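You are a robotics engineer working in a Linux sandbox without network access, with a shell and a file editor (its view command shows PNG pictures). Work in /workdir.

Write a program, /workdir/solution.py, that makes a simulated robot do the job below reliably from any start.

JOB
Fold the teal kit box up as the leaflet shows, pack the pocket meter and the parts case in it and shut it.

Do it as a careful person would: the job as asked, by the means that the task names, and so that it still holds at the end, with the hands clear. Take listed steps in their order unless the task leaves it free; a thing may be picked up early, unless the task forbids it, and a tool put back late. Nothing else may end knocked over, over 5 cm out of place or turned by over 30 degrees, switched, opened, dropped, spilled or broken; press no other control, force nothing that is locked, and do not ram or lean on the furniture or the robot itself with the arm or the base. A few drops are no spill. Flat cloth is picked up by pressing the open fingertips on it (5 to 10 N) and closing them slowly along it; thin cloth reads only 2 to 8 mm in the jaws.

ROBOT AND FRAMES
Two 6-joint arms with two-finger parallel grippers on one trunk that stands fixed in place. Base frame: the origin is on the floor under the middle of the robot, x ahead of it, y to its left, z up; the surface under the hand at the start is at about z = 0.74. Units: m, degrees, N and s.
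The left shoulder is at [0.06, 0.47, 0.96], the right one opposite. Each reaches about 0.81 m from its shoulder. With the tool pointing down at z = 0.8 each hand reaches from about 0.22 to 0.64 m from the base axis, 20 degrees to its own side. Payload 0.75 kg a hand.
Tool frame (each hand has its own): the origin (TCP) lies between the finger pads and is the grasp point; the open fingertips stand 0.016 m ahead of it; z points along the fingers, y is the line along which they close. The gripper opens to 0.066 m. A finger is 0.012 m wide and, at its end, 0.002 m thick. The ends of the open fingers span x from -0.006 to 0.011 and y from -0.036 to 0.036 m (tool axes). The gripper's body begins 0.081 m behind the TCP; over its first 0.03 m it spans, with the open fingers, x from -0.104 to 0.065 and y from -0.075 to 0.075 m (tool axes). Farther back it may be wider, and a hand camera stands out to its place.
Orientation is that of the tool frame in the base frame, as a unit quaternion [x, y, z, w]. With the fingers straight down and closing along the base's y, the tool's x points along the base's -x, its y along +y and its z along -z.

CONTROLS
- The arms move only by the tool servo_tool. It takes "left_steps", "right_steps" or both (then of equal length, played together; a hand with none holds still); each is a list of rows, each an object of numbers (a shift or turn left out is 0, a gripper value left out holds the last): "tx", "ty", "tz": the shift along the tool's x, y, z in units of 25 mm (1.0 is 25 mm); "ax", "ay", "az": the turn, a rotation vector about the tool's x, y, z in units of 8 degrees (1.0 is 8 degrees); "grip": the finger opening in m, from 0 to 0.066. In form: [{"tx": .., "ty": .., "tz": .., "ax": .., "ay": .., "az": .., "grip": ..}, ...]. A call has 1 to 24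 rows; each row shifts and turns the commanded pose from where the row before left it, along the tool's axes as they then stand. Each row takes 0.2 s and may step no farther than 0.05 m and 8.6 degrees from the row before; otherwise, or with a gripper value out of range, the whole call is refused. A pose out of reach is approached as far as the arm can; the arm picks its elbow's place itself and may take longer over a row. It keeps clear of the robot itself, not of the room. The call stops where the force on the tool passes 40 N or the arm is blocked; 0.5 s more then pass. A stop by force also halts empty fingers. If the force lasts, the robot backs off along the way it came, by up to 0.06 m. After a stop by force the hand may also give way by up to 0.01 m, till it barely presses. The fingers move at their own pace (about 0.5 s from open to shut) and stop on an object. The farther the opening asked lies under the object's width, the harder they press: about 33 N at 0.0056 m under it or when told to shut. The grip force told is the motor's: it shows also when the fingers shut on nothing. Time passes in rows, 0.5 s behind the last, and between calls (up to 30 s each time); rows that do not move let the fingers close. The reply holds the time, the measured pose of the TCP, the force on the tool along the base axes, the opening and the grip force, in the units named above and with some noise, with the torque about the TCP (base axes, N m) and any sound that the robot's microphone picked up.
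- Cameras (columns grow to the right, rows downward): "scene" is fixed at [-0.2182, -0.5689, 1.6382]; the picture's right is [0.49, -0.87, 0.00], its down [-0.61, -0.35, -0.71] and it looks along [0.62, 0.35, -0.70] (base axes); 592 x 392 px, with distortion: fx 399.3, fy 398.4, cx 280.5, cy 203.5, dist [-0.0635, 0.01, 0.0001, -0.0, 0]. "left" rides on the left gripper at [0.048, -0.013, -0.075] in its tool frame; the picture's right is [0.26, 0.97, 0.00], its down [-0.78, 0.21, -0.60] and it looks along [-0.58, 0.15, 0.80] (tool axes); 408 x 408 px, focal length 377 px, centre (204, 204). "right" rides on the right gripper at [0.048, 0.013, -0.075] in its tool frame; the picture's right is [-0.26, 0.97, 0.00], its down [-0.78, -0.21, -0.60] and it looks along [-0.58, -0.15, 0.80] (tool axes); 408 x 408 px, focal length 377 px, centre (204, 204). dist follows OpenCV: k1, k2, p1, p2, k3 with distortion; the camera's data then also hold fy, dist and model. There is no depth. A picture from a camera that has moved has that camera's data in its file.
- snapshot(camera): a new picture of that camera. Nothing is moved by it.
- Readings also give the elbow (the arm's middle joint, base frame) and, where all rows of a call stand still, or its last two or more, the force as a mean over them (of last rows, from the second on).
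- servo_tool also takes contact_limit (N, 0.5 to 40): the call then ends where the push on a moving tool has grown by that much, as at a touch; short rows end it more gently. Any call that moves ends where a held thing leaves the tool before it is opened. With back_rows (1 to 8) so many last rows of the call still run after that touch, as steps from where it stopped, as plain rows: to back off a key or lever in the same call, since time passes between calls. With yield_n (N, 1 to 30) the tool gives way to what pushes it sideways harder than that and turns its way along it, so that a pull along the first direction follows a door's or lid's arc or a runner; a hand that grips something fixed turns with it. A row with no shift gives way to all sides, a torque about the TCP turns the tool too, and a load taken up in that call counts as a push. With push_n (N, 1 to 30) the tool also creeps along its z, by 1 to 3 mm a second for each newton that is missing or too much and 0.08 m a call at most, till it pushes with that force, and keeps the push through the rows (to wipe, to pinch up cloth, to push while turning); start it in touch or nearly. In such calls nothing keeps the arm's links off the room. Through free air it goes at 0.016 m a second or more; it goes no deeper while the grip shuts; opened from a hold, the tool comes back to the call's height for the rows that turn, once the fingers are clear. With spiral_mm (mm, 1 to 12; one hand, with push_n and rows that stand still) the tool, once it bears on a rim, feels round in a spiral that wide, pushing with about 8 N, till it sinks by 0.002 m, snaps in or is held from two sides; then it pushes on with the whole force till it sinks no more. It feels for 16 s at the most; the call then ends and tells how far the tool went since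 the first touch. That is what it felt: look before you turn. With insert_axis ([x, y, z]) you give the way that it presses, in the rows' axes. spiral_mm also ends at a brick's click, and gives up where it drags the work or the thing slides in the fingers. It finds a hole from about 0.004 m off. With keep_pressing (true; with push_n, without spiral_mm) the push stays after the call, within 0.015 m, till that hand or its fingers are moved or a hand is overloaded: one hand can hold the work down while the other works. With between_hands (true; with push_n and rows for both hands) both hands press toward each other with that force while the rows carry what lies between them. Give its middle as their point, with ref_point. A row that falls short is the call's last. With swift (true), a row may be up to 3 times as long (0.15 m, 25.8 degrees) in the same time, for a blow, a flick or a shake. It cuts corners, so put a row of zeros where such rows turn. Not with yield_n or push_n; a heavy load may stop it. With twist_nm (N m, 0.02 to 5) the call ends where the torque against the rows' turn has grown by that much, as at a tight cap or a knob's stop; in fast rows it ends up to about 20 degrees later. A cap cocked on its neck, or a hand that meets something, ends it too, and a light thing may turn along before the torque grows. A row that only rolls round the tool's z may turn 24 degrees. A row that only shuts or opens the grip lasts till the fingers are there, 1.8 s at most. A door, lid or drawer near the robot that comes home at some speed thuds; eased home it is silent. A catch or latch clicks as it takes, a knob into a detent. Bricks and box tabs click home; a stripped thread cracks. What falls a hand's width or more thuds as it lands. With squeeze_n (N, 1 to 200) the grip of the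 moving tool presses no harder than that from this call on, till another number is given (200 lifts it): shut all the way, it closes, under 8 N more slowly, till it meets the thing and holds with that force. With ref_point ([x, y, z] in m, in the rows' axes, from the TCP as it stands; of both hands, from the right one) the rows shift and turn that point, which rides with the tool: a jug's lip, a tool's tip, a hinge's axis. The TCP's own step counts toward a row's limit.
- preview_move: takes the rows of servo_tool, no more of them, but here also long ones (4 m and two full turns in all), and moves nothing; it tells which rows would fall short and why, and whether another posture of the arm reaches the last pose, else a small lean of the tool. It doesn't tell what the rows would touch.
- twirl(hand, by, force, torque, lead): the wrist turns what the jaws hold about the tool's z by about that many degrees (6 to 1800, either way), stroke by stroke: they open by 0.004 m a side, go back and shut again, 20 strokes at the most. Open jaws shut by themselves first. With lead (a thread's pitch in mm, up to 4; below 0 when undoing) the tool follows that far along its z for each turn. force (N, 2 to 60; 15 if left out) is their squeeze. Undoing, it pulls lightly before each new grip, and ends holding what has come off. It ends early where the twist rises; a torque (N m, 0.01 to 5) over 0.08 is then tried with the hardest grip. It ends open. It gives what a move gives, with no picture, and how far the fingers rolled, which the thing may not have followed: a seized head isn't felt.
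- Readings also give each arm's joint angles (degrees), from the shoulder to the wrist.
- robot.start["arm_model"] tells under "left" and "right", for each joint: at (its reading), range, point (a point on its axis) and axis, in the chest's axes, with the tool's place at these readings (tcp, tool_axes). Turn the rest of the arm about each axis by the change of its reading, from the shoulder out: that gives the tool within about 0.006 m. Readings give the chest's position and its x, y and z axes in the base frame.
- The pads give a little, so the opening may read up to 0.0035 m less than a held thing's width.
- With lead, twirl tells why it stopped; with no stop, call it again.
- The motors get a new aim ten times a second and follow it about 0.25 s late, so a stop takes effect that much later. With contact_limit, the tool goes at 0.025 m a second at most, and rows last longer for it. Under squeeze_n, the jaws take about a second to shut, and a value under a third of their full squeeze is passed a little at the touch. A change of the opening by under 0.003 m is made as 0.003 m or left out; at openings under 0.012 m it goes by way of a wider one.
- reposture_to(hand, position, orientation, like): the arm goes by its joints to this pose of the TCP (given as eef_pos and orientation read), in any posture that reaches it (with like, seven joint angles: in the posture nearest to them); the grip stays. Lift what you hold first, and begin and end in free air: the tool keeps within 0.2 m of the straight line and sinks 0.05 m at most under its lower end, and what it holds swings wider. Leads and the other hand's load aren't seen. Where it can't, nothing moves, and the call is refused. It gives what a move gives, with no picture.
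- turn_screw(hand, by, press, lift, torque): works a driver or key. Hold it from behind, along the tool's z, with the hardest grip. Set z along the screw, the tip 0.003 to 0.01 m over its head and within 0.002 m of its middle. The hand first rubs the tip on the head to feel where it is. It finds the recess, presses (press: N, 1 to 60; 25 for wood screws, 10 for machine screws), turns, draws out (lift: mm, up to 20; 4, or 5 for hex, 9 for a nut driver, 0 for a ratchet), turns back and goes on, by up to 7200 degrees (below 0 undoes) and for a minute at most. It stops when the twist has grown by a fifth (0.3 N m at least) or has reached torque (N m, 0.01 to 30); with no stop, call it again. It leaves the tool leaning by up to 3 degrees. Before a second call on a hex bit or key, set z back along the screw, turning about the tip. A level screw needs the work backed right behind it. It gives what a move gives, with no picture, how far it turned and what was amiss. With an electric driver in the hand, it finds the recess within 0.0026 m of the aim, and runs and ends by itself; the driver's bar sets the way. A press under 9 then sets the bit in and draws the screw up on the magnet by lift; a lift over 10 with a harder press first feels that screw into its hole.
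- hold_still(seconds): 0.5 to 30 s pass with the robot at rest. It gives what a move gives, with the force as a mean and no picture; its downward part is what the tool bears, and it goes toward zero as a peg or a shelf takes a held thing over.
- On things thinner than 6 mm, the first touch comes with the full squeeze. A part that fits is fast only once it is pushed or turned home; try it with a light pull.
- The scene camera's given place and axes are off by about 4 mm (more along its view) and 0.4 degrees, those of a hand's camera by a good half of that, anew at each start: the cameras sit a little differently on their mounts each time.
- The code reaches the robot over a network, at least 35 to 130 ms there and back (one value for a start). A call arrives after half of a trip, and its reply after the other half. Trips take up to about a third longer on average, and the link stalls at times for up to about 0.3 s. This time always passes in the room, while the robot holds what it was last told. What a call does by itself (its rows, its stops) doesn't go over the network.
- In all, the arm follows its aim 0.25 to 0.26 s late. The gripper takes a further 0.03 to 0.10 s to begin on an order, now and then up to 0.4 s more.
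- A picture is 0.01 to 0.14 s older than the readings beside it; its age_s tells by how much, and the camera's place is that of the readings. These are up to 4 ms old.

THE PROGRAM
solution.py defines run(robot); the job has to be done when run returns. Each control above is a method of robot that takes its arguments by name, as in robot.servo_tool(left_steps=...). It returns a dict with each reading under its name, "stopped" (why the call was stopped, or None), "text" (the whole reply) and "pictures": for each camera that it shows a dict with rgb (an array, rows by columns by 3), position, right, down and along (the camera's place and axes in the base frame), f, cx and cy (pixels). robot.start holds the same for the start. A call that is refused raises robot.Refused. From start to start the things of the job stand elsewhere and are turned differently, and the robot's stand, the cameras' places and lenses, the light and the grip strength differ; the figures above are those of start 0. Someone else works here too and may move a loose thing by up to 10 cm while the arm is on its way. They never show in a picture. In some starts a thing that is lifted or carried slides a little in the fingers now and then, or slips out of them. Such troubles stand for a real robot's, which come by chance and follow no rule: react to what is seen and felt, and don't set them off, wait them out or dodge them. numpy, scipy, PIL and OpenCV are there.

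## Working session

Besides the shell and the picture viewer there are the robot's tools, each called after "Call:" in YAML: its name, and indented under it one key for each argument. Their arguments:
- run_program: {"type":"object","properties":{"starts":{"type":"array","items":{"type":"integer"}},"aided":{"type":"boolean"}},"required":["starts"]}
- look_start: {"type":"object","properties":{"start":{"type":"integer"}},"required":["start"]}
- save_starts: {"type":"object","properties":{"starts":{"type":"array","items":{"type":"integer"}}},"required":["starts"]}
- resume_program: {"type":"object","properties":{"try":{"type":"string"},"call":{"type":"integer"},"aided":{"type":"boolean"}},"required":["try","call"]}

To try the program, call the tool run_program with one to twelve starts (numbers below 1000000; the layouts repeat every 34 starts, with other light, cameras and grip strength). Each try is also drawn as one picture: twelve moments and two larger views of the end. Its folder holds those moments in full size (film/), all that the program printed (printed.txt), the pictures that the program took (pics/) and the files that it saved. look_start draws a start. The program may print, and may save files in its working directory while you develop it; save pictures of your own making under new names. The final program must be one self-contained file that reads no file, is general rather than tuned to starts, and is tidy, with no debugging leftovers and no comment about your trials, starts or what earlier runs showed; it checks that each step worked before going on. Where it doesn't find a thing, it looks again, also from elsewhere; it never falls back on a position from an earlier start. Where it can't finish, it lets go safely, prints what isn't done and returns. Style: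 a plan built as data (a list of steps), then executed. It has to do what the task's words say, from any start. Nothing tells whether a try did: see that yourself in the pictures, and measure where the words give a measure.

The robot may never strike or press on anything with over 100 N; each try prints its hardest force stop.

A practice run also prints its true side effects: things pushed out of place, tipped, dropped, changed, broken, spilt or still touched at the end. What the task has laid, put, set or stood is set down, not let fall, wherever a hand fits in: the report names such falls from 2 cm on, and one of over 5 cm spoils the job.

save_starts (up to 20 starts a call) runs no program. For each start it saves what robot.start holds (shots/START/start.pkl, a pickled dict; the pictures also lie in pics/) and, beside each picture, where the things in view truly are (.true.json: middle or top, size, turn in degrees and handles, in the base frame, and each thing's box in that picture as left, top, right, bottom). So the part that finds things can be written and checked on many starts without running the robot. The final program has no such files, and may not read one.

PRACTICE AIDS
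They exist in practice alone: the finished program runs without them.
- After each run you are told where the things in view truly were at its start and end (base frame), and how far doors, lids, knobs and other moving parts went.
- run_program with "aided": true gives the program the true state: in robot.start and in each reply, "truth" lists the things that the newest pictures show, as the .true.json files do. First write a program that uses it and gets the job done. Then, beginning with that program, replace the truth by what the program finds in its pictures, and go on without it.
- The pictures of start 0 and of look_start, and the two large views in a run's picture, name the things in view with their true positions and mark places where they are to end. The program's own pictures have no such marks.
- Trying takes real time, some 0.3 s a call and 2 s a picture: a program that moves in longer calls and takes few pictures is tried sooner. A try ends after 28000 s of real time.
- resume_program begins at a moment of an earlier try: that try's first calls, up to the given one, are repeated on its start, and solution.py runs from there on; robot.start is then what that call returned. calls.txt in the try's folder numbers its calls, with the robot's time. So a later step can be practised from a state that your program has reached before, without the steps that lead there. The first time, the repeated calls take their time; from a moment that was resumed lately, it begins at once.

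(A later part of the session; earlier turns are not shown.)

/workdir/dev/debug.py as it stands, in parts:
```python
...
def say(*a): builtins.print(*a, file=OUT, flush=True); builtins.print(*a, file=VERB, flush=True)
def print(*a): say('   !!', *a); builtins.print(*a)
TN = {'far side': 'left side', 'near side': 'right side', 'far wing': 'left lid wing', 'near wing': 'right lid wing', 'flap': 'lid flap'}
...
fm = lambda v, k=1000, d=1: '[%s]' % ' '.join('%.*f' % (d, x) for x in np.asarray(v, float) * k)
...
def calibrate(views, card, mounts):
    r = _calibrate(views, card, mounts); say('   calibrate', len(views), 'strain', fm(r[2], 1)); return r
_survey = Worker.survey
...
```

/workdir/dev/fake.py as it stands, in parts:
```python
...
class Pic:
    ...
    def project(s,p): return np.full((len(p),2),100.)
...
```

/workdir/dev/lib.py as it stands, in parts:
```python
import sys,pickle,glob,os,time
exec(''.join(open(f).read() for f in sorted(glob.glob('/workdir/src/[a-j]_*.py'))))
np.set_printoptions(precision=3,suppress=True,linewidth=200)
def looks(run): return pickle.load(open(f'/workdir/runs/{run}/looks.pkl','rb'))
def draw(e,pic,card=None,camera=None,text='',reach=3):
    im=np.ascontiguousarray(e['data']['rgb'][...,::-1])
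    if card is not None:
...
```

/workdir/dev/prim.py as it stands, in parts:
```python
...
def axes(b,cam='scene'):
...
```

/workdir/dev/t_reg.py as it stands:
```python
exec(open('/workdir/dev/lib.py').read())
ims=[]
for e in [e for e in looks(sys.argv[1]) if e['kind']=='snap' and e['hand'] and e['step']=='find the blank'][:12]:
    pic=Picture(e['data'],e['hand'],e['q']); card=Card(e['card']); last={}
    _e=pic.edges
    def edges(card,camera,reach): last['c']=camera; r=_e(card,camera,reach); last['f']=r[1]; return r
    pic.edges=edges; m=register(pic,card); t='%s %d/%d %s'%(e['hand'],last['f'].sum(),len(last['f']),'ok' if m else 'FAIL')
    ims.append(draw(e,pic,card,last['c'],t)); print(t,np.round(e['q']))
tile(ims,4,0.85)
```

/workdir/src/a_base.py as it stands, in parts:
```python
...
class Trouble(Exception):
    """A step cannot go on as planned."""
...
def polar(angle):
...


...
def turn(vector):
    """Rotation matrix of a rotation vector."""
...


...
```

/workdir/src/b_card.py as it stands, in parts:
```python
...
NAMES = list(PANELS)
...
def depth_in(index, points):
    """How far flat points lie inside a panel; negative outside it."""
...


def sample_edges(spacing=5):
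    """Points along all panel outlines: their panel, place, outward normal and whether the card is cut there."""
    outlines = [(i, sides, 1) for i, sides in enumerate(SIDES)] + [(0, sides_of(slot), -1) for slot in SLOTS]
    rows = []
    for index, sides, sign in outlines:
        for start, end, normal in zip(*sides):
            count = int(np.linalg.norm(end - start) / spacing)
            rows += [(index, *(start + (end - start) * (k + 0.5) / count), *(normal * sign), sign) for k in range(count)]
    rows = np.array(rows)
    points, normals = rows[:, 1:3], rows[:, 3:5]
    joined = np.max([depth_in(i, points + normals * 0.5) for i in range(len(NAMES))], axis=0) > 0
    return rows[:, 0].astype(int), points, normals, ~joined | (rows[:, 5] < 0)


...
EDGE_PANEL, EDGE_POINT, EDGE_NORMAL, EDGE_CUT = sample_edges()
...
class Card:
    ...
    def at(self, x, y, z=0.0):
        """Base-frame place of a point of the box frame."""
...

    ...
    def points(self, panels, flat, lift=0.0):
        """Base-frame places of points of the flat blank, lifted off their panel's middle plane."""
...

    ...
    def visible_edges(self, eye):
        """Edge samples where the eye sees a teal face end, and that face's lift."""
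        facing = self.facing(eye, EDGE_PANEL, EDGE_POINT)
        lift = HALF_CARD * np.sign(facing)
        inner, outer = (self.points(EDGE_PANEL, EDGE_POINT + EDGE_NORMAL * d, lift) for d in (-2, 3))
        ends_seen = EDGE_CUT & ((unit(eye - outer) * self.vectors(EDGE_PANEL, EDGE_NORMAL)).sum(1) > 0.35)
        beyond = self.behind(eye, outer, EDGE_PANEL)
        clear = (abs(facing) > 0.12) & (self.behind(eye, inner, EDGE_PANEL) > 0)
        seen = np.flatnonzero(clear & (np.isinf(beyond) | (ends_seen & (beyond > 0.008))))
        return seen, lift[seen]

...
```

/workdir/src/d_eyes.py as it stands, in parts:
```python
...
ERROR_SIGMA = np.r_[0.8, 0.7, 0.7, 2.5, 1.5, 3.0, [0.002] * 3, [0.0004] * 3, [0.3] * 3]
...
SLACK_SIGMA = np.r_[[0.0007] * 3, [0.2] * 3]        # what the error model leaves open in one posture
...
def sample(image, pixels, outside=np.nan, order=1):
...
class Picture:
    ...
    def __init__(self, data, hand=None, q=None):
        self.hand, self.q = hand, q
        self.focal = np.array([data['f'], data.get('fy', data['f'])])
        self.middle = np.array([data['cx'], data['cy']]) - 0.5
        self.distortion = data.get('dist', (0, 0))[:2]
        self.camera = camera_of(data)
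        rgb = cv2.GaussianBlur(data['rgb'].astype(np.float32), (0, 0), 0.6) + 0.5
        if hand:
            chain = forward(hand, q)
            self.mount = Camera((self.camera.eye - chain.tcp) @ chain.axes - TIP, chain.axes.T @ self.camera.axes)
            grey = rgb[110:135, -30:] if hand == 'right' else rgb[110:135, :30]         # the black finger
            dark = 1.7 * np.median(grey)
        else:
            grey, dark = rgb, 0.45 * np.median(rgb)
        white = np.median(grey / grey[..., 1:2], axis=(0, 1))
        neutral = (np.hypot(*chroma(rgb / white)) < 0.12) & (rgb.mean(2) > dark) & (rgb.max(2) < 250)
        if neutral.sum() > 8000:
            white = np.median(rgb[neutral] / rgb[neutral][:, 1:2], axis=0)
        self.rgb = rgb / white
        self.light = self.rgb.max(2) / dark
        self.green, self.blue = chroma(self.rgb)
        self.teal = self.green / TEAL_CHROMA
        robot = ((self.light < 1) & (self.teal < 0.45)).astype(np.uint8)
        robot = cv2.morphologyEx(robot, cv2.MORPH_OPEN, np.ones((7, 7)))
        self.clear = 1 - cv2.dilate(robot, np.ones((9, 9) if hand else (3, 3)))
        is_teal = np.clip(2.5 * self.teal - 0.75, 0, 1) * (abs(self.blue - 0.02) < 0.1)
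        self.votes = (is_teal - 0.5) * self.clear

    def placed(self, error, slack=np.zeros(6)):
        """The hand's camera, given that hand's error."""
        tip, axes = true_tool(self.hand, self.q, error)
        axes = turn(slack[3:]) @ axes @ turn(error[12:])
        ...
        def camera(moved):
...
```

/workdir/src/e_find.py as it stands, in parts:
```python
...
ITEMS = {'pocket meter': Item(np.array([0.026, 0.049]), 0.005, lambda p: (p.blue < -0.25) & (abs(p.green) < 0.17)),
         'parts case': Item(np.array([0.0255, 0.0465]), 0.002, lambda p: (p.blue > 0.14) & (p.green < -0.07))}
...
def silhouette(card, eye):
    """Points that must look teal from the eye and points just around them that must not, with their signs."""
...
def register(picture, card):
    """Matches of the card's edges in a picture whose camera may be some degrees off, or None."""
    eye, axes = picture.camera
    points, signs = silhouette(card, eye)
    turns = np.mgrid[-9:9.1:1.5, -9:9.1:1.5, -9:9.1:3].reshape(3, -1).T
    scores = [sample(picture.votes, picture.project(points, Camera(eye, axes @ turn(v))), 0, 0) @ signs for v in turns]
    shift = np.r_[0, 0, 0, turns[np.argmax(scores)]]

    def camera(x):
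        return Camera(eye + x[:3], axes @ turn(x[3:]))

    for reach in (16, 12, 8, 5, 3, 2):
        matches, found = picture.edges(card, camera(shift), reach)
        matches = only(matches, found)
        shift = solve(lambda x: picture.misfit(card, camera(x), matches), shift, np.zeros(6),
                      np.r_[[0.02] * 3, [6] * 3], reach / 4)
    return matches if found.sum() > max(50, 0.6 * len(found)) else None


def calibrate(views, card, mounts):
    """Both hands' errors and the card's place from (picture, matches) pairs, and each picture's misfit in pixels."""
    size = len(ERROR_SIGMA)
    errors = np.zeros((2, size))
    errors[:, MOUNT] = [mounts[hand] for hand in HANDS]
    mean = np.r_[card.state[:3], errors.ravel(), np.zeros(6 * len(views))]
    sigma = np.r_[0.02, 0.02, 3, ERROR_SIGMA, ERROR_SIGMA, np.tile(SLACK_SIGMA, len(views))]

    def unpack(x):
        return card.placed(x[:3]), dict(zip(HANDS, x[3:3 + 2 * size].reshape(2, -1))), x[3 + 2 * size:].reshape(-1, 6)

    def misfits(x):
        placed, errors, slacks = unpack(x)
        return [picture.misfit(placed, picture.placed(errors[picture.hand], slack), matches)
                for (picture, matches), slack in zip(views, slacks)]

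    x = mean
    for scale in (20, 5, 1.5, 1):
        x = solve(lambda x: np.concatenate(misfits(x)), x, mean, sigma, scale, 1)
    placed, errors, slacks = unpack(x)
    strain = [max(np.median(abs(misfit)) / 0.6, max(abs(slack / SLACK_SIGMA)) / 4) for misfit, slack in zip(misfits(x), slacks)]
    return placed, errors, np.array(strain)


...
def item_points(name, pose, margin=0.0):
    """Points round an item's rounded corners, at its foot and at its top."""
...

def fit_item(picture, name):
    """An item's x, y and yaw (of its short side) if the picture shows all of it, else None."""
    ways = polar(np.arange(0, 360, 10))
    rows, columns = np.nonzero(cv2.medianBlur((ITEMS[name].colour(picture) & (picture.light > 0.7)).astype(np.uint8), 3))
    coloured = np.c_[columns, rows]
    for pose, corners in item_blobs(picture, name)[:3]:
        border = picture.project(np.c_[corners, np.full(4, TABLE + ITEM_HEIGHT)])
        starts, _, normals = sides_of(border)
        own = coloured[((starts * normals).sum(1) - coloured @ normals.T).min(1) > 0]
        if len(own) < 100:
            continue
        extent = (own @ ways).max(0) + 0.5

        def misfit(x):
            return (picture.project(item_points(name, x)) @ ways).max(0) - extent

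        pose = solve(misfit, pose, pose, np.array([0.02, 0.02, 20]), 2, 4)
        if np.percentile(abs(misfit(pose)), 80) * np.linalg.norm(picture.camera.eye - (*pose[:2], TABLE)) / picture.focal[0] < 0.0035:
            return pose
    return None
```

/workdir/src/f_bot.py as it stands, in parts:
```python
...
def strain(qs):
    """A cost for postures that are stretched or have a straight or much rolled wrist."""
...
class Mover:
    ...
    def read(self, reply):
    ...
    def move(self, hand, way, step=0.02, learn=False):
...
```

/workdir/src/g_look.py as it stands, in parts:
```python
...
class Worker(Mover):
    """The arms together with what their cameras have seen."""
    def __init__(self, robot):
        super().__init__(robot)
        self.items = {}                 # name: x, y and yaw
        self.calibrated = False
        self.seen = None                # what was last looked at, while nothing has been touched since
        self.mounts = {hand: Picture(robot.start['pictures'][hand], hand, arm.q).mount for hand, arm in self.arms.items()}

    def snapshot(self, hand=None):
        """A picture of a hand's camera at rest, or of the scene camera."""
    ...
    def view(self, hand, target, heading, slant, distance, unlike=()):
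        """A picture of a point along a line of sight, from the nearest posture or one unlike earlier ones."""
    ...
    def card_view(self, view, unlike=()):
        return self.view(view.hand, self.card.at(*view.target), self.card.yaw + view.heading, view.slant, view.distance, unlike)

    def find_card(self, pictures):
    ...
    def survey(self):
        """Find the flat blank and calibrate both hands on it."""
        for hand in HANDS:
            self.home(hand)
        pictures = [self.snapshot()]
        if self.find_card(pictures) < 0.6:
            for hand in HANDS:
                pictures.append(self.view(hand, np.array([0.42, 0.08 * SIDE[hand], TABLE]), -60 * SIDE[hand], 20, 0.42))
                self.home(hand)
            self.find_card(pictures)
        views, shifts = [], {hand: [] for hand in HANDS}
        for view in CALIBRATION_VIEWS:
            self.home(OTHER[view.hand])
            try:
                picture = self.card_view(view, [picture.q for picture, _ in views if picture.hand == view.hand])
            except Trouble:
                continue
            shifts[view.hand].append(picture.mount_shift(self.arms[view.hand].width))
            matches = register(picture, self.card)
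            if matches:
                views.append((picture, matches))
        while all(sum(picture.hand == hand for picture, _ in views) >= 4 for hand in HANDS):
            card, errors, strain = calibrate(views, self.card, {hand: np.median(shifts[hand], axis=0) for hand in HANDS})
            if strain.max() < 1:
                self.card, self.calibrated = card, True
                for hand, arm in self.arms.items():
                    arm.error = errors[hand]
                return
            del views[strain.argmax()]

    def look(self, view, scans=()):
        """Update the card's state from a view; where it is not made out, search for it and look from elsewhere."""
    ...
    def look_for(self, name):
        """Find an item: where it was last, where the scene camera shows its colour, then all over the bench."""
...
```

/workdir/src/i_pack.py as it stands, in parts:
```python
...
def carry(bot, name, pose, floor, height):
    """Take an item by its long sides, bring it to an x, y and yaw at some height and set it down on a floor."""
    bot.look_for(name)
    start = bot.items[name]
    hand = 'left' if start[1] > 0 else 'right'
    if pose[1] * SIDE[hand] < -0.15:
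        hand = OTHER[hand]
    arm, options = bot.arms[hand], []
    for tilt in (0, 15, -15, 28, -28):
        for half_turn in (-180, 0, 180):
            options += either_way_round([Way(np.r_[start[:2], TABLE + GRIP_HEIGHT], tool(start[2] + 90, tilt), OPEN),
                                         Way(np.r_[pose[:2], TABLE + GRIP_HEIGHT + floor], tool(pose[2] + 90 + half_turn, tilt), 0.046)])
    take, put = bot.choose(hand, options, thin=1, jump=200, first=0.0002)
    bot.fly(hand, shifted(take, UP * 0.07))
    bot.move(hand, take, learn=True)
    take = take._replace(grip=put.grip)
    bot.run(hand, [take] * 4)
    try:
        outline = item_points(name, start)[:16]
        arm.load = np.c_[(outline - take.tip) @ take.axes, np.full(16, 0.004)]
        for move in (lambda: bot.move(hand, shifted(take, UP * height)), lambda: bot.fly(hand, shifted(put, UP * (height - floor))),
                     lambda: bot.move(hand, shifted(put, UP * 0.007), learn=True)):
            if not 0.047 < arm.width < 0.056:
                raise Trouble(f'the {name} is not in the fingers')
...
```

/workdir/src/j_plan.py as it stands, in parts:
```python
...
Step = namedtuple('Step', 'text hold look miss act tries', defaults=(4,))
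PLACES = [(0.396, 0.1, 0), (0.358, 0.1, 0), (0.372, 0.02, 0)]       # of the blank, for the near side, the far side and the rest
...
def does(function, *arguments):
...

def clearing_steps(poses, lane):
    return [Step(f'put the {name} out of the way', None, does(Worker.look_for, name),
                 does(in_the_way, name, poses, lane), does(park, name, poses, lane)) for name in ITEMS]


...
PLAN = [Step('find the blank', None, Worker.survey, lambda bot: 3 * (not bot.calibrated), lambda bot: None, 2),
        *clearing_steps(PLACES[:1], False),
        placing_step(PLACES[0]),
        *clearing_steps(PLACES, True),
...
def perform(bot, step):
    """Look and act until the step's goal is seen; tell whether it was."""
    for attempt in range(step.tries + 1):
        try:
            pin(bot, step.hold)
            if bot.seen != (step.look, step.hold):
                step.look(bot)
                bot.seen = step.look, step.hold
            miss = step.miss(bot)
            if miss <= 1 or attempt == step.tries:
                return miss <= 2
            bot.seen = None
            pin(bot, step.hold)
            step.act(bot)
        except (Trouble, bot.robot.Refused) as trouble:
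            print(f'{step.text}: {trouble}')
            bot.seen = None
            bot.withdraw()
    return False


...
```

View /workdir/view/a.png

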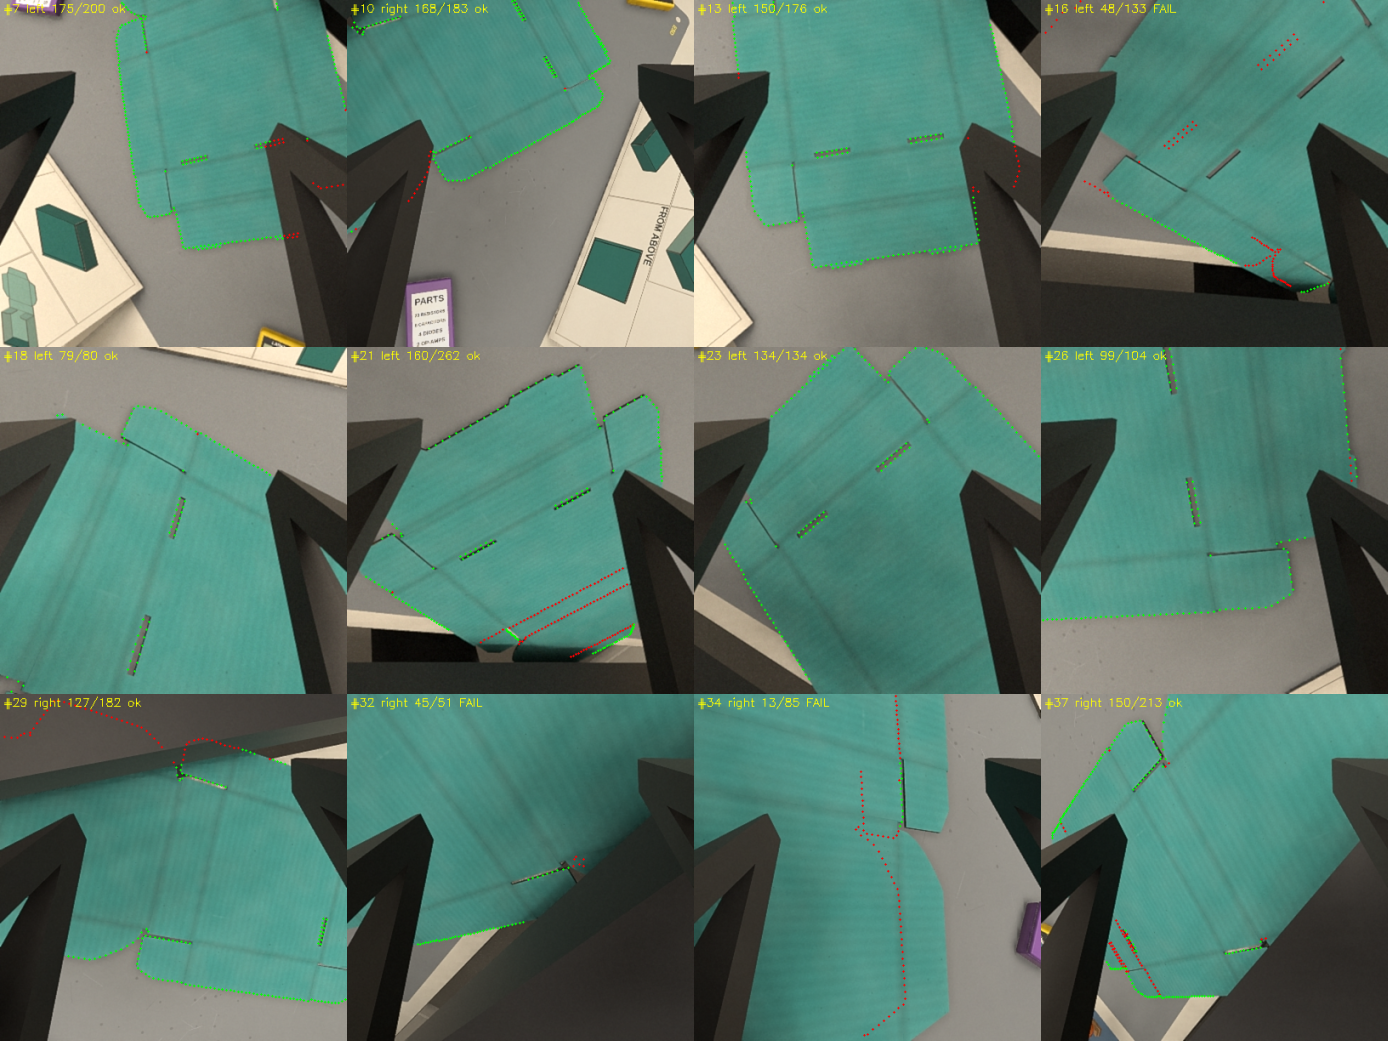

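```bash
cd /workdir; python3 - <<'E'
p='/workdir/src/b_card.py'; s=open(p).read()
s=s.replace("""        inner, outer = (self.points(EDGE_PANEL, EDGE_POINT + EDGE_NORMAL * d, lift) for d in (-2, 3))
""","""        inner = self.points(EDGE_PANEL, EDGE_POINT - EDGE_NORMAL * 2, lift)
        outer = self.points(EDGE_PANEL, EDGE_POINT + EDGE_NORMAL * 2.5)
""")
s=s.replace('''def sample_edges(''','''def on_blank(points):
    return np.max([depth_in(i, points) for i in range(len(NAMES))], axis=0) >= 0


def sample_edges(''')
s=s.replace("""    joined = np.max([depth_in(i, points + normals * 0.5) for i in range(len(NAMES))], axis=0) > 0
    return rows[:, 0].astype(int), points, normals, ~joined | (rows[:, 5] < 0)""","""    return rows[:, 0].astype(int), points, normals, ~on_blank(points + normals * 0.5) | (rows[:, 5] < 0)""")
open(p,'w').write(s)
p='/workdir/src/e_find.py'; s=open(p).read()
a=s.index("    points, signs = silhouette(card, eye)\n    turns"); b=s.index("    def camera(x):")
s=s[:a]+'''    pixels = np.mgrid[6:picture.votes.shape[1]:14, 6:picture.votes.shape[0]:14].reshape(2, -1).T
    sights, votes = np.c_[(pixels - picture.middle) / picture.focal, np.ones(len(pixels))], sample(picture.votes, pixels)
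    origin = (eye - card.at(0, 0, 3)) @ card.axes * 1000

    def covered(swivel):
        rays = sights @ (card.axes.T @ axes @ turn(swivel)).T
        return votes @ on_blank(origin[:2] - rays[:, :2] * origin[2] / np.minimum(rays[:, 2:], -0.01))

    shift = np.r_[0, 0, 0, max(np.mgrid[-9:9.1:1.5, -9:9.1:1.5, -9:9.1:3].reshape(3, -1).T, key=covered)]

'''+s[b:]
open(p,'w').write(s)
p='/workdir/src/d_eyes.py'; s=open(p).read()
s=s.replace("""        robot = ((self.light < 1) & (self.teal < 0.45)).astype(np.uint8)
        robot = cv2.morphologyEx(robot, cv2.MORPH_OPEN, np.ones((7, 7)))
        self.clear = 1 - cv2.dilate(robot, np.ones((9, 9) if hand else (3, 3)))
        is_teal = np.clip(2.5 * self.teal - 0.75, 0, 1) * (abs(self.blue - 0.02) < 0.1)
""","""        is_teal = np.clip(2.5 * self.teal - 0.75, 0, 1) * (abs(self.blue - 0.02) < 0.1)
        shade = 0.56 * np.median(self.light[is_teal > 0.9]) if (is_teal > 0.9).sum() > 3000 else 1
        robot = ((self.light < max(1, shade)) & (self.teal < 0.45)).astype(np.uint8)
        robot = cv2.morphologyEx(robot, cv2.MORPH_OPEN, np.ones((7, 7)))
        self.clear = 1 - cv2.dilate(robot, np.ones((9, 9) if hand else (3, 3)))
""")
open(p,'w').write(s)
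E
time python3 dev/t_reg.py 054_start0 | cut -c1-20 | tr '\n' ' '; python3 dev/t_reg.py 054_start1 | cut -c1-20 | tr '\n' ' '; python3 dev/t_reg.py 054_start9 | cut -c1-20 | tr '\n' ' '; python3 dev/t_reg.py 054_start0 >/dev/null
```

```text
left 165/167 ok [-27 left 100/102 ok [-35 left 121/122 ok [-55 left 264/272 ok [-27 left 118/120 ok [ -5 left 85/86 ok [-48.  right 195/202 ok [26 right 92/93 ok [  40 right 91/95 ok [  63 right 197/232 ok [ 1 right 113/116 ok [ 3 right 82/85 ok [ 15. left 162/164 ok [-25 right 222/236 ok [24 left 129/130 ok [-41 left 105/106 ok [-54 left 30/116 FAIL [-6 left 258/270 ok [-55 left 122/123 ok [ -5 left 76/78 ok [-63.  right 149/165 ok [10 right 114/119 ok [   right 75/84 ok [  43 right 213/235 ok [   left 175/180 ok [-24 right 175/178 ok [25 left 138/140 ok [-26 left 111/114 ok [-37 left 80/81 ok [-56.  left 172/182 ok [-24 left 128/130 ok [-68 left 100/101 ok [-38 right 144/154 ok [47 right 52/53 ok [ 66. right 13/95 FAIL [   right 170/188 ok [ 8 
real	0m20.752s
user	0m20.753s
sys	0m0.116s
```

View /workdir/view/a.png

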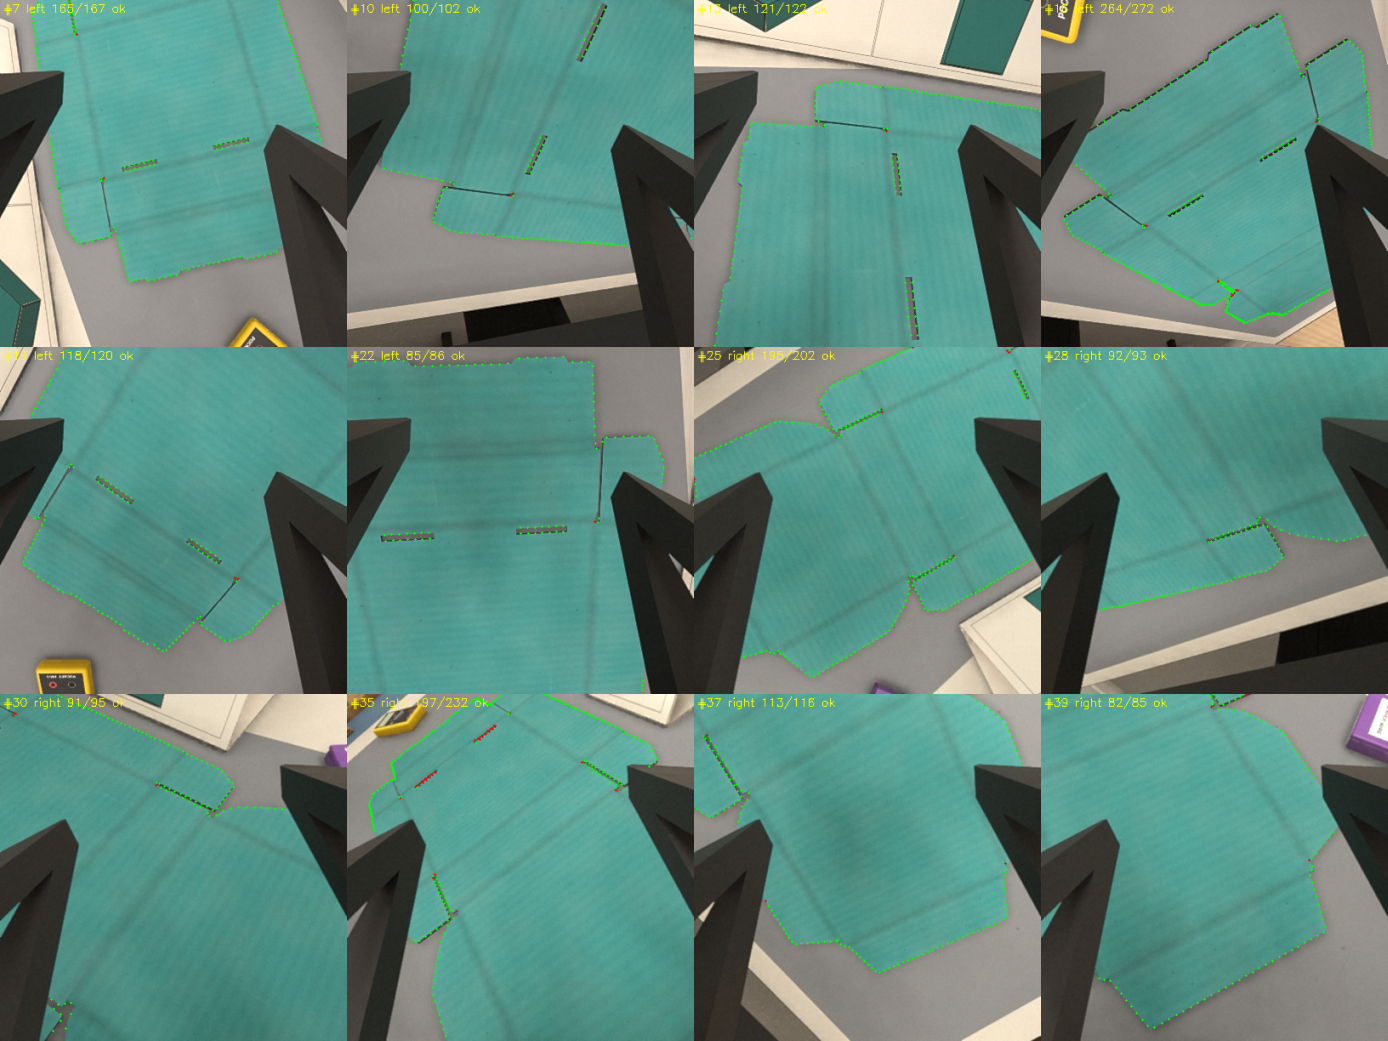

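```bash
cd /workdir; python3 - <<'E'
p='/workdir/src/g_look.py'; s=open(p).read()
s=s.replace("""        return self.view(view.hand, self.card.at(*view.target), self.card.yaw + view.heading, view.slant, view.distance, unlike)
""","""        target = self.card.at(*view.target)
        if not self.calibrated:
            target[0] = np.clip(target[0], 0.33, 0.5)
        return self.view(view.hand, target, self.card.yaw + view.heading, view.slant, view.distance, unlike)
""")
s=s.replace("        self.seen = None                # what was last looked at, while nothing has been touched since\n","        self.seen = set()               # the looks taken since anything was last touched\n")
s=s.replace("""            if strain.max() < 1:
                self.card, self.calibrated = card, True
                for hand, arm in self.arms.items():
                    arm.error = errors[hand]
                return
            del views[strain.argmax()]
""","""            if misfits.max() < 1:
                if all(max(abs(error[:9] / ERROR_SIGMA[:9])) < 4.5 for error in errors.values()):
                    self.card, self.calibrated = card, True
                    for hand, arm in self.arms.items():
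                        arm.error = errors[hand]
                return
            del views[misfits.argmax()]
""").replace("card, errors, strain = calibrate","card, errors, misfits = calibrate")
open(p,'w').write(s)
p='/workdir/src/e_find.py'; s=open(p).read()
s=s.replace("""    strain = [max(np.median(abs(misfit)) / 0.6, max(abs(slack / SLACK_SIGMA)) / 4) for misfit, slack in zip(misfits(x), slacks)]
    return placed, errors, np.array(strain)""","""    return placed, errors, np.array([max(np.median(abs(misfit)) / 0.6, max(abs(slack / SLACK_SIGMA)) / 4)
                                     for misfit, slack in zip(misfits(x), slacks)])""")
s=s.replace("and each picture's misfit in pixels.","and each picture's misfit (up to 1 is good).")
s=s.replace("""    rows, columns = np.nonzero(cv2.medianBlur((ITEMS[name].colour(picture) & (picture.light > 0.7)).astype(np.uint8), 3))
    coloured = np.c_[columns, rows]
""","""    coloured = item_pixels(picture, name)
""")
s=s.replace('''def fit_item(''','''def item_pixels(picture, name):
    rows, columns = np.nonzero(cv2.medianBlur((ITEMS[name].colour(picture) & (picture.light > 0.7)).astype(np.uint8), 3))
    return np.c_[columns, rows]


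def lies_at(picture, name, pose):
    """Whether the patches of an item's colour round a pose, which may be partly out of view, keep to its outline."""
    ways = polar(np.arange(0, 360, 10))
    spread = item_pixels(picture, name) @ ways
    inside, near = ((spread <= (picture.project(item_points(name, pose, margin)) @ ways).max(0)).all(1).sum()
                    for margin in (0.005, 0.03))
    return inside > max(300, 0.9 * near)


def fit_item(''')
open(p,'w').write(s)
p='/workdir/src/i_pack.py'; s=open(p).read()
s=s.replace("""    bot.look_for(name)
    start = bot.items[name]
""","""    start = bot.items[name]
""")
s=s.replace("""    bot.move(hand, take, learn=True)
""","""    if not lies_at(bot.snapshot(hand), name, start):
        raise Trouble(f'the {name} is no longer where it was seen')
    bot.move(hand, take, learn=True)
""")
open(p,'w').write(s)
p='/workdir/src/j_plan.py'; s=open(p).read()
s=s.replace("""def clearing_steps(""","""SEEING_ITEM = {name: does(Worker.look_for, name) for name in ITEMS}


def clearing_steps(""")
s=s.replace("None, does(Worker.look_for, name),","None, SEEING_ITEM[name],")
s=s.replace("""        *clearing_steps(PLACES[:1], False),
""","""        *(Step(f'find the {name}', None, SEEING_ITEM[name], lambda bot: 0, None, 2) for name in reversed(ITEMS)),
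        *clearing_steps(PLACES[:1], False),
""")
s=s.replace("""            if bot.seen != (step.look, step.hold):
                step.look(bot)
                bot.seen = step.look, step.hold
""","""            if step.look not in bot.seen:
                step.look(bot)
                bot.seen.add(step.look)
""").replace("bot.seen = None","bot.seen.clear()")
open(p,'w').write(s)
p='/workdir/dev/debug.py'; s=open(p).read()
s=s.replace("self.seen = None","self.seen = set()").replace("say('   calibrate', len(views), 'strain', fm(r[2], 1))","say('   calibrate', len(views), fm(r[2], 1))")
s=s.replace("def print(*a): say('   !!', *a); builtins.print(*a)","def print(*a): say('   !!', ' '.join(map(str, a))[:130])")
open(p,'w').write(s)
E
echo "dict(until=13)" > dev/opt.txt; ./mk
```

```text
1783 solution.py
```

Call:
run_program:
  starts: [0,1,9]
  aided: true

```text
start 0: the program ran to its end; ended at 512 s after 183 calls; force stops 0; side effects: none; picture: runs/055_start0/film.png
truly, at the start (base frame, m): teal kit box middle [0.414, -0.004, 0.742], turned 169.0 degrees; pocket meter middle [0.435, 0.295, 0.748], turned 27.0 degrees; teal kit box inside top [0.413, -0.005, 0.743], turned 169.0 degrees; parts case middle [0.573, -0.283, 0.748], turned -154.0 degrees; teal kit box right front ear middle [0.326, 0.128, 0.742], turned to 0.0 degrees (shut 90.0, open 0.0); teal kit box wall top middle [0.44, 0.133, 0.742], turned to 0.0 degrees (shut 90.0, open 0.0); teal kit box inner wall middle [0.445, 0.16, 0.742], turned to 0.0 degrees (shut 90.0, open 0.0); teal kit box front wall middle [0.434, 0.106, 0.742], turned to 0.0 degrees (shut 90.0, open 0.0); teal kit box right side middle [0.304, 0.017, 0.742], turned to -0.0 degrees (shut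 90.0, open 0.0); teal kit box left front ear middle [0.544, 0.086, 0.742], turned to 0.0 degrees (shut 90.0, open 0.0); teal kit box right back ear middle [0.284, -0.092, 0.742], turned to -0.0 degrees (shut 90.0, open 0.0); teal kit box left side middle [0.523, -0.025, 0.742], turned to -0.0 degrees (shut 90.0, open 0.0); parts holder middle [0.58, -0.86, 0.75], turned -90.0 degrees; teal kit box back wall middle [0.393, -0.113, 0.742], turned to -0.1 degrees (shut 90.0, open 0.0); orange pulley middle [0.351, 0.475, 0.762], turned 180.0 degrees; box leaflet middle [0.68, 0.042, 0.873], turned -101.0 degrees
truly, at the end (base frame, m): teal kit box middle [0.374, 0.016, 0.742], turned 180.0 degrees; pocket meter middle [0.539, 0.344, 0.748], turned 89.0 degrees; teal kit box inside top [0.374, 0.014, 0.743], turned 180.0 degrees; parts case middle [0.573, -0.283, 0.748], turned -154.0 degrees; teal kit box lid flap middle [0.373, -0.303, 0.742], turned to 0.1 degrees (shut 90.0, open 0.0); teal kit box lid middle [0.373, -0.201, 0.741], turned to 0.0 degrees (shut 90.0, open 0.0); teal kit box right lid wing middle [0.272, -0.204, 0.742], turned to 0.1 degrees (shut 90.0, open 0.0); teal kit box right front ear middle [0.274, 0.125, 0.766], turned to -29.6 degrees (shut 90.0, open 0.0); teal kit box left front ear middle [0.469, 0.127, 0.766], turned to -12.7 degrees (shut 90.0, open 0.0); teal kit box wall top middle [0.375, 0.155, 0.742], turned to 0.2 degrees (shut 90.0, open 0.0); teal kit box front wall middle [0.375, 0.127, 0.742], turned to 0.0 degrees (shut 90.0, open 0.0); teal kit box inner wall middle [0.375, 0.182, 0.742], turned to -0.0 degrees (shut 90.0, open 0.0); teal kit box right side middle [0.288, 0.016, 0.766], turned to 91.2 degrees (shut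 90.0, open 0.0); teal kit box left lid wing middle [0.474, -0.205, 0.742], turned to 0.1 degrees (shut 90.0, open 0.0); teal kit box left side middle [0.462, 0.015, 0.766], turned to 87.1 degrees (shut 90.0, open 0.0); teal kit box right back ear middle [0.274, -0.091, 0.766], turned to -29.6 degrees (shut 90.0, open 0.0)
truly, parts that move: teal kit box right front ear turns from 90 (shut) to 0 (open) degrees: 0 at the start, -55.2 to 0.1 on the way, -29.6 at the end; teal kit box wall top turns from 90 (shut) to 0 (open) degrees: 0 at the start, 0 to 0.2 on the way, 0.2 at the end; teal kit box inner wall turns from 90 (shut) to 0 (open) degrees: 0 at the start, 0 to 0 on the way, -0 at the end; teal kit box front wall turns from 90 (shut) to 0 (open) degrees: 0 at the start, 0 to 0.4 on the way, 0 at the end; teal kit box right side turns from 90 (shut) to 0 (open) degrees: -0 at the start, -0 to 153.6 on the way, 91.2 at the end; teal kit box left front ear turns from 90 (shut) to 0 (open) degrees: 0 at the start, -27.9 to 0.4 on the way, -12.7 at the end; teal kit box right back ear turns from 90 (shut) to 0 (open) degrees: -0 at the start, -55.2 to -0 on the way, -29.6 at the end; teal kit box left side turns from 90 (shut) to 0 (open) degrees: -0 at the start, -0 to 146.3 on the way, 87.1 at the end

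start 1: the program ran to its end; ended at 569 s after 218 calls; force stops 0; side effects: none; picture: runs/055_start1/film.png
truly, at the start (base frame, m): teal kit box middle [0.402, -0.082, 0.742], turned -161.0 degrees; pocket meter middle [0.478, 0.291, 0.748], turned -125.0 degrees; teal kit box inside top [0.403, -0.084, 0.743], turned -161.0 degrees; parts case middle [0.403, -0.377, 0.751], turned -113.0 degrees; teal kit box wall top middle [0.357, 0.049, 0.741], turned to 0.0 degrees (shut 90.0, open 0.0); teal kit box inner wall middle [0.348, 0.075, 0.741], turned to 0.0 degrees (shut 90.0, open 0.0); teal kit box front wall middle [0.366, 0.023, 0.742], turned to 0.0 degrees (shut 90.0, open 0.0); teal kit box right back ear middle [0.333, -0.223, 0.741], turned to 0.0 degrees (shut 90.0, open 0.0); teal kit box back wall middle [0.439, -0.187, 0.741], turned to -0.0 degrees (shut 90.0, open 0.0); teal kit box right front ear middle [0.261, -0.012, 0.741], turned to 0.0 degrees (shut 90.0, open 0.0); teal kit box right side middle [0.297, -0.119, 0.741], turned to 0.0 degrees (shut 90.0, open 0.0); teal kit box left front ear middle [0.471, 0.06, 0.742], turned to -0.0 degrees (shut 90.0, open 0.0); teal kit box right lid wing middle [0.379, -0.324, 0.741], turned to -0.0 degrees (shut 90.0, open 0.0); teal kit box lid middle [0.473, -0.288, 0.741], turned to 0.0 degrees (shut 90.0, open 0.0); teal kit box left side middle [0.507, -0.046, 0.742], turned to -0.0 degrees (shut 90.0, open 0.0); teal kit box left back ear middle [0.543, -0.151, 0.742], turned to 0.0 degrees (shut 90.0, open 0.0)
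truly, at the end (base frame, m): teal kit box middle [0.371, 0.018, 0.742], turned -180.0 degrees; pocket meter middle [0.541, 0.357, 0.748], turned -90.0 degrees; teal kit box inside top [0.371, 0.016, 0.743], turned -180.0 degrees; teal kit box lid flap middle [0.373, -0.301, 0.742], turned to 0.2 degrees (shut 90.0, open 0.0); teal kit box right lid wing middle [0.272, -0.203, 0.742], turned to 0.1 degrees (shut 90.0, open 0.0); teal kit box lid middle [0.373, -0.199, 0.741], turned to 0.0 degrees (shut 90.0, open 0.0); teal kit box right front ear middle [0.278, 0.13, 0.766], turned to -7.7 degrees (shut 90.0, open 0.0); teal kit box left front ear middle [0.464, 0.131, 0.766], turned to -13.1 degrees (shut 90.0, open 0.0); teal kit box front wall middle [0.37, 0.129, 0.742], turned to 0.0 degrees (shut 90.0, open 0.0); teal kit box wall top middle [0.37, 0.157, 0.742], turned to 0.2 degrees (shut 90.0, open 0.0); teal kit box inner wall middle [0.37, 0.185, 0.742], turned to 0.2 degrees (shut 90.0, open 0.0); teal kit box right side middle [0.282, 0.017, 0.766], turned to 84.9 degrees (shut 90.0, open 0.0); teal kit box left side middle [0.459, 0.019, 0.766], turned to 87.3 degrees (shut 90.0, open 0.0); teal kit box left lid wing middle [0.474, -0.202, 0.742], turned to 0.1 degrees (shut 90.0, open 0.0); teal kit box right back ear middle [0.279, -0.093, 0.766], turned to -7.7 degrees (shut 90.0, open 0.0); teal kit box back wall middle [0.372, -0.093, 0.742], turned to -0.0 degrees (shut 90.0, open 0.0)
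truly, parts that move: teal kit box wall top turns from 90 (shut) to 0 (open) degrees: 0 at the start, -0.2 to 0.2 on the way, 0.2 at the end; teal kit box inner wall turns from 90 (shut) to 0 (open) degrees: 0 at the start, 0 to 0.2 on the way, 0.2 at the end; teal kit box front wall turns from 90 (shut) to 0 (open) degrees: 0 at the start, 0 to 0.2 on the way, 0 at the end; teal kit box right back ear turns from 90 (shut) to 0 (open) degrees: 0 at the start, -20.2 to 0.1 on the way, -7.7 at the end; teal kit box back wall turns from 90 (shut) to 0 (open) degrees: -0 at the start, -0.1 to 0.3 on the way, -0 at the end; teal kit box right front ear turns from 90 (shut) to 0 (open) degrees: 0 at the start, -20.3 to 0 on the way, -7.7 at the end; teal kit box right side turns from 90 (shut) to 0 (open) degrees: 0 at the start, 0 to 143.4 on the way, 84.9 at the end; teal kit box left front ear turns from 90 (shut) to 0 (open) degrees: -0 at the start, -28 to 0.1 on the way, -13.1 at the end

start 9: the program ran to its end; ended at 687 s after 237 calls; force stops 0; side effects: none; picture: runs/055_start9/film.png
truly, at the start (base frame, m): teal kit box middle [0.324, 0.048, 0.741], turned 153.0 degrees; pocket meter middle [0.481, 0.353, 0.748], turned 127.0 degrees; parts case middle [0.442, -0.279, 0.748], turned 36.0 degrees; teal kit box left back ear middle [0.372, -0.101, 0.741], turned to 0.0 degrees (shut 90.0, open 0.0); teal kit box back wall middle [0.273, -0.05, 0.741], turned to -0.0 degrees (shut 90.0, open 0.0); teal kit box left side middle [0.423, -0.003, 0.741], turned to -0.0 degrees (shut 90.0, open 0.0); teal kit box inner wall middle [0.401, 0.196, 0.741], turned to -0.0 degrees (shut 90.0, open 0.0); teal kit box wall top middle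 [0.388, 0.172, 0.741], turned to -0.0 degrees (shut 90.0, open 0.0); teal kit box front wall middle [0.375, 0.147, 0.741], turned to -0.0 degrees (shut 90.0, open 0.0); teal kit box right front ear middle [0.277, 0.199, 0.741], turned to -0.0 degrees (shut 90.0, open 0.0); teal kit box left lid wing middle [0.312, -0.194, 0.741], turned to 0.0 degrees (shut 90.0, open 0.0); teal kit box lid middle [0.224, -0.145, 0.741], turned to 0.0 degrees (shut 90.0, open 0.0); teal kit box right side middle [0.225, 0.099, 0.741], turned to 0.0 degrees (shut 90.0, open 0.0); teal kit box left front ear middle [0.474, 0.097, 0.741], turned to -0.0 degrees (shut 90.0, open 0.0); box leaflet middle [0.669, -0.015, 0.873], turned -86.0 degrees; orange pulley middle [0.351, 0.525, 0.762], turned 180.0 degrees
truly, at the end (base frame, m): teal kit box middle [0.378, 0.02, 0.742], turned -180.0 degrees; pocket meter middle [0.54, 0.357, 0.748], turned 179.0 degrees; teal kit box inside top [0.378, 0.018, 0.743], turned -180.0 degrees; parts case middle [0.493, -0.368, 0.748], turned 179.0 degrees; teal kit box lid flap middle [0.379, -0.299, 0.742], turned to 0.3 degrees (shut 90.0, open 0.0); teal kit box right lid wing middle [0.277, -0.201, 0.742], turned to 0.2 degrees (shut 90.0, open 0.0); teal kit box right front ear middle [0.278, 0.129, 0.766], turned to -27.5 degrees (shut 90.0, open 0.0); teal kit box lid middle [0.378, -0.197, 0.741], turned to 0.0 degrees (shut 90.0, open 0.0); teal kit box left front ear middle [0.472, 0.132, 0.766], turned to -12.6 degrees (shut 90.0, open 0.0); teal kit box front wall middle [0.377, 0.131, 0.742], turned to 0.0 degrees (shut 90.0, open 0.0); teal kit box wall top middle [0.377, 0.159, 0.742], turned to 0.2 degrees (shut 90.0, open 0.0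); teal kit box inner wall middle [0.377, 0.187, 0.742], turned to -0.0 degrees (shut 90.0, open 0.0); teal kit box right side middle [0.291, 0.02, 0.766], turned to 90.6 degrees (shut 90.0, open 0.0); teal kit box left side middle [0.466, 0.02, 0.766], turned to 86.8 degrees (shut 90.0, open 0.0); teal kit box left lid wing middle [0.479, -0.2, 0.742], turned to 0.2 degrees (shut 90.0, open 0.0); teal kit box right back ear middle [0.279, -0.088, 0.766], turned to -27.5 degrees (shut 90.0, open 0.0)
truly, parts that move: teal kit box left back ear turns from 90 (shut) to 0 (open) degrees: 0 at the start, -27.7 to 0.2 on the way, -12.6 at the end; teal kit box back wall turns from 90 (shut) to 0 (open) degrees: -0 at the start, -0.1 to 0.1 on the way, -0 at the end; teal kit box left side turns from 90 (shut) to 0 (open) degrees: -0 at the start, -0 to 146.1 on the way, 86.8 at the end; teal kit box inner wall turns from 90 (shut) to 0 (open) degrees: -0 at the start, -0 to -0 on the way, -0 at the end; teal kit box wall top turns from 90 (shut) to 0 (open) degrees: -0 at the start, -0 to 0.2 on the way, 0.2 at the end; teal kit box front wall turns from 90 (shut) to 0 (open) degrees: -0 at the start, -0 to 0.2 on the way, 0 at the end; teal kit box right front ear turns from 90 (shut) to 0 (open) degrees: -0 at the start, -52.3 to -0 on the way, -27.5 at the end; teal kit box left lid wing turns from 90 (shut) to 0 (open) degrees: 0 at the start, 0 to 0.2 on the way, 0.2 at the end
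```

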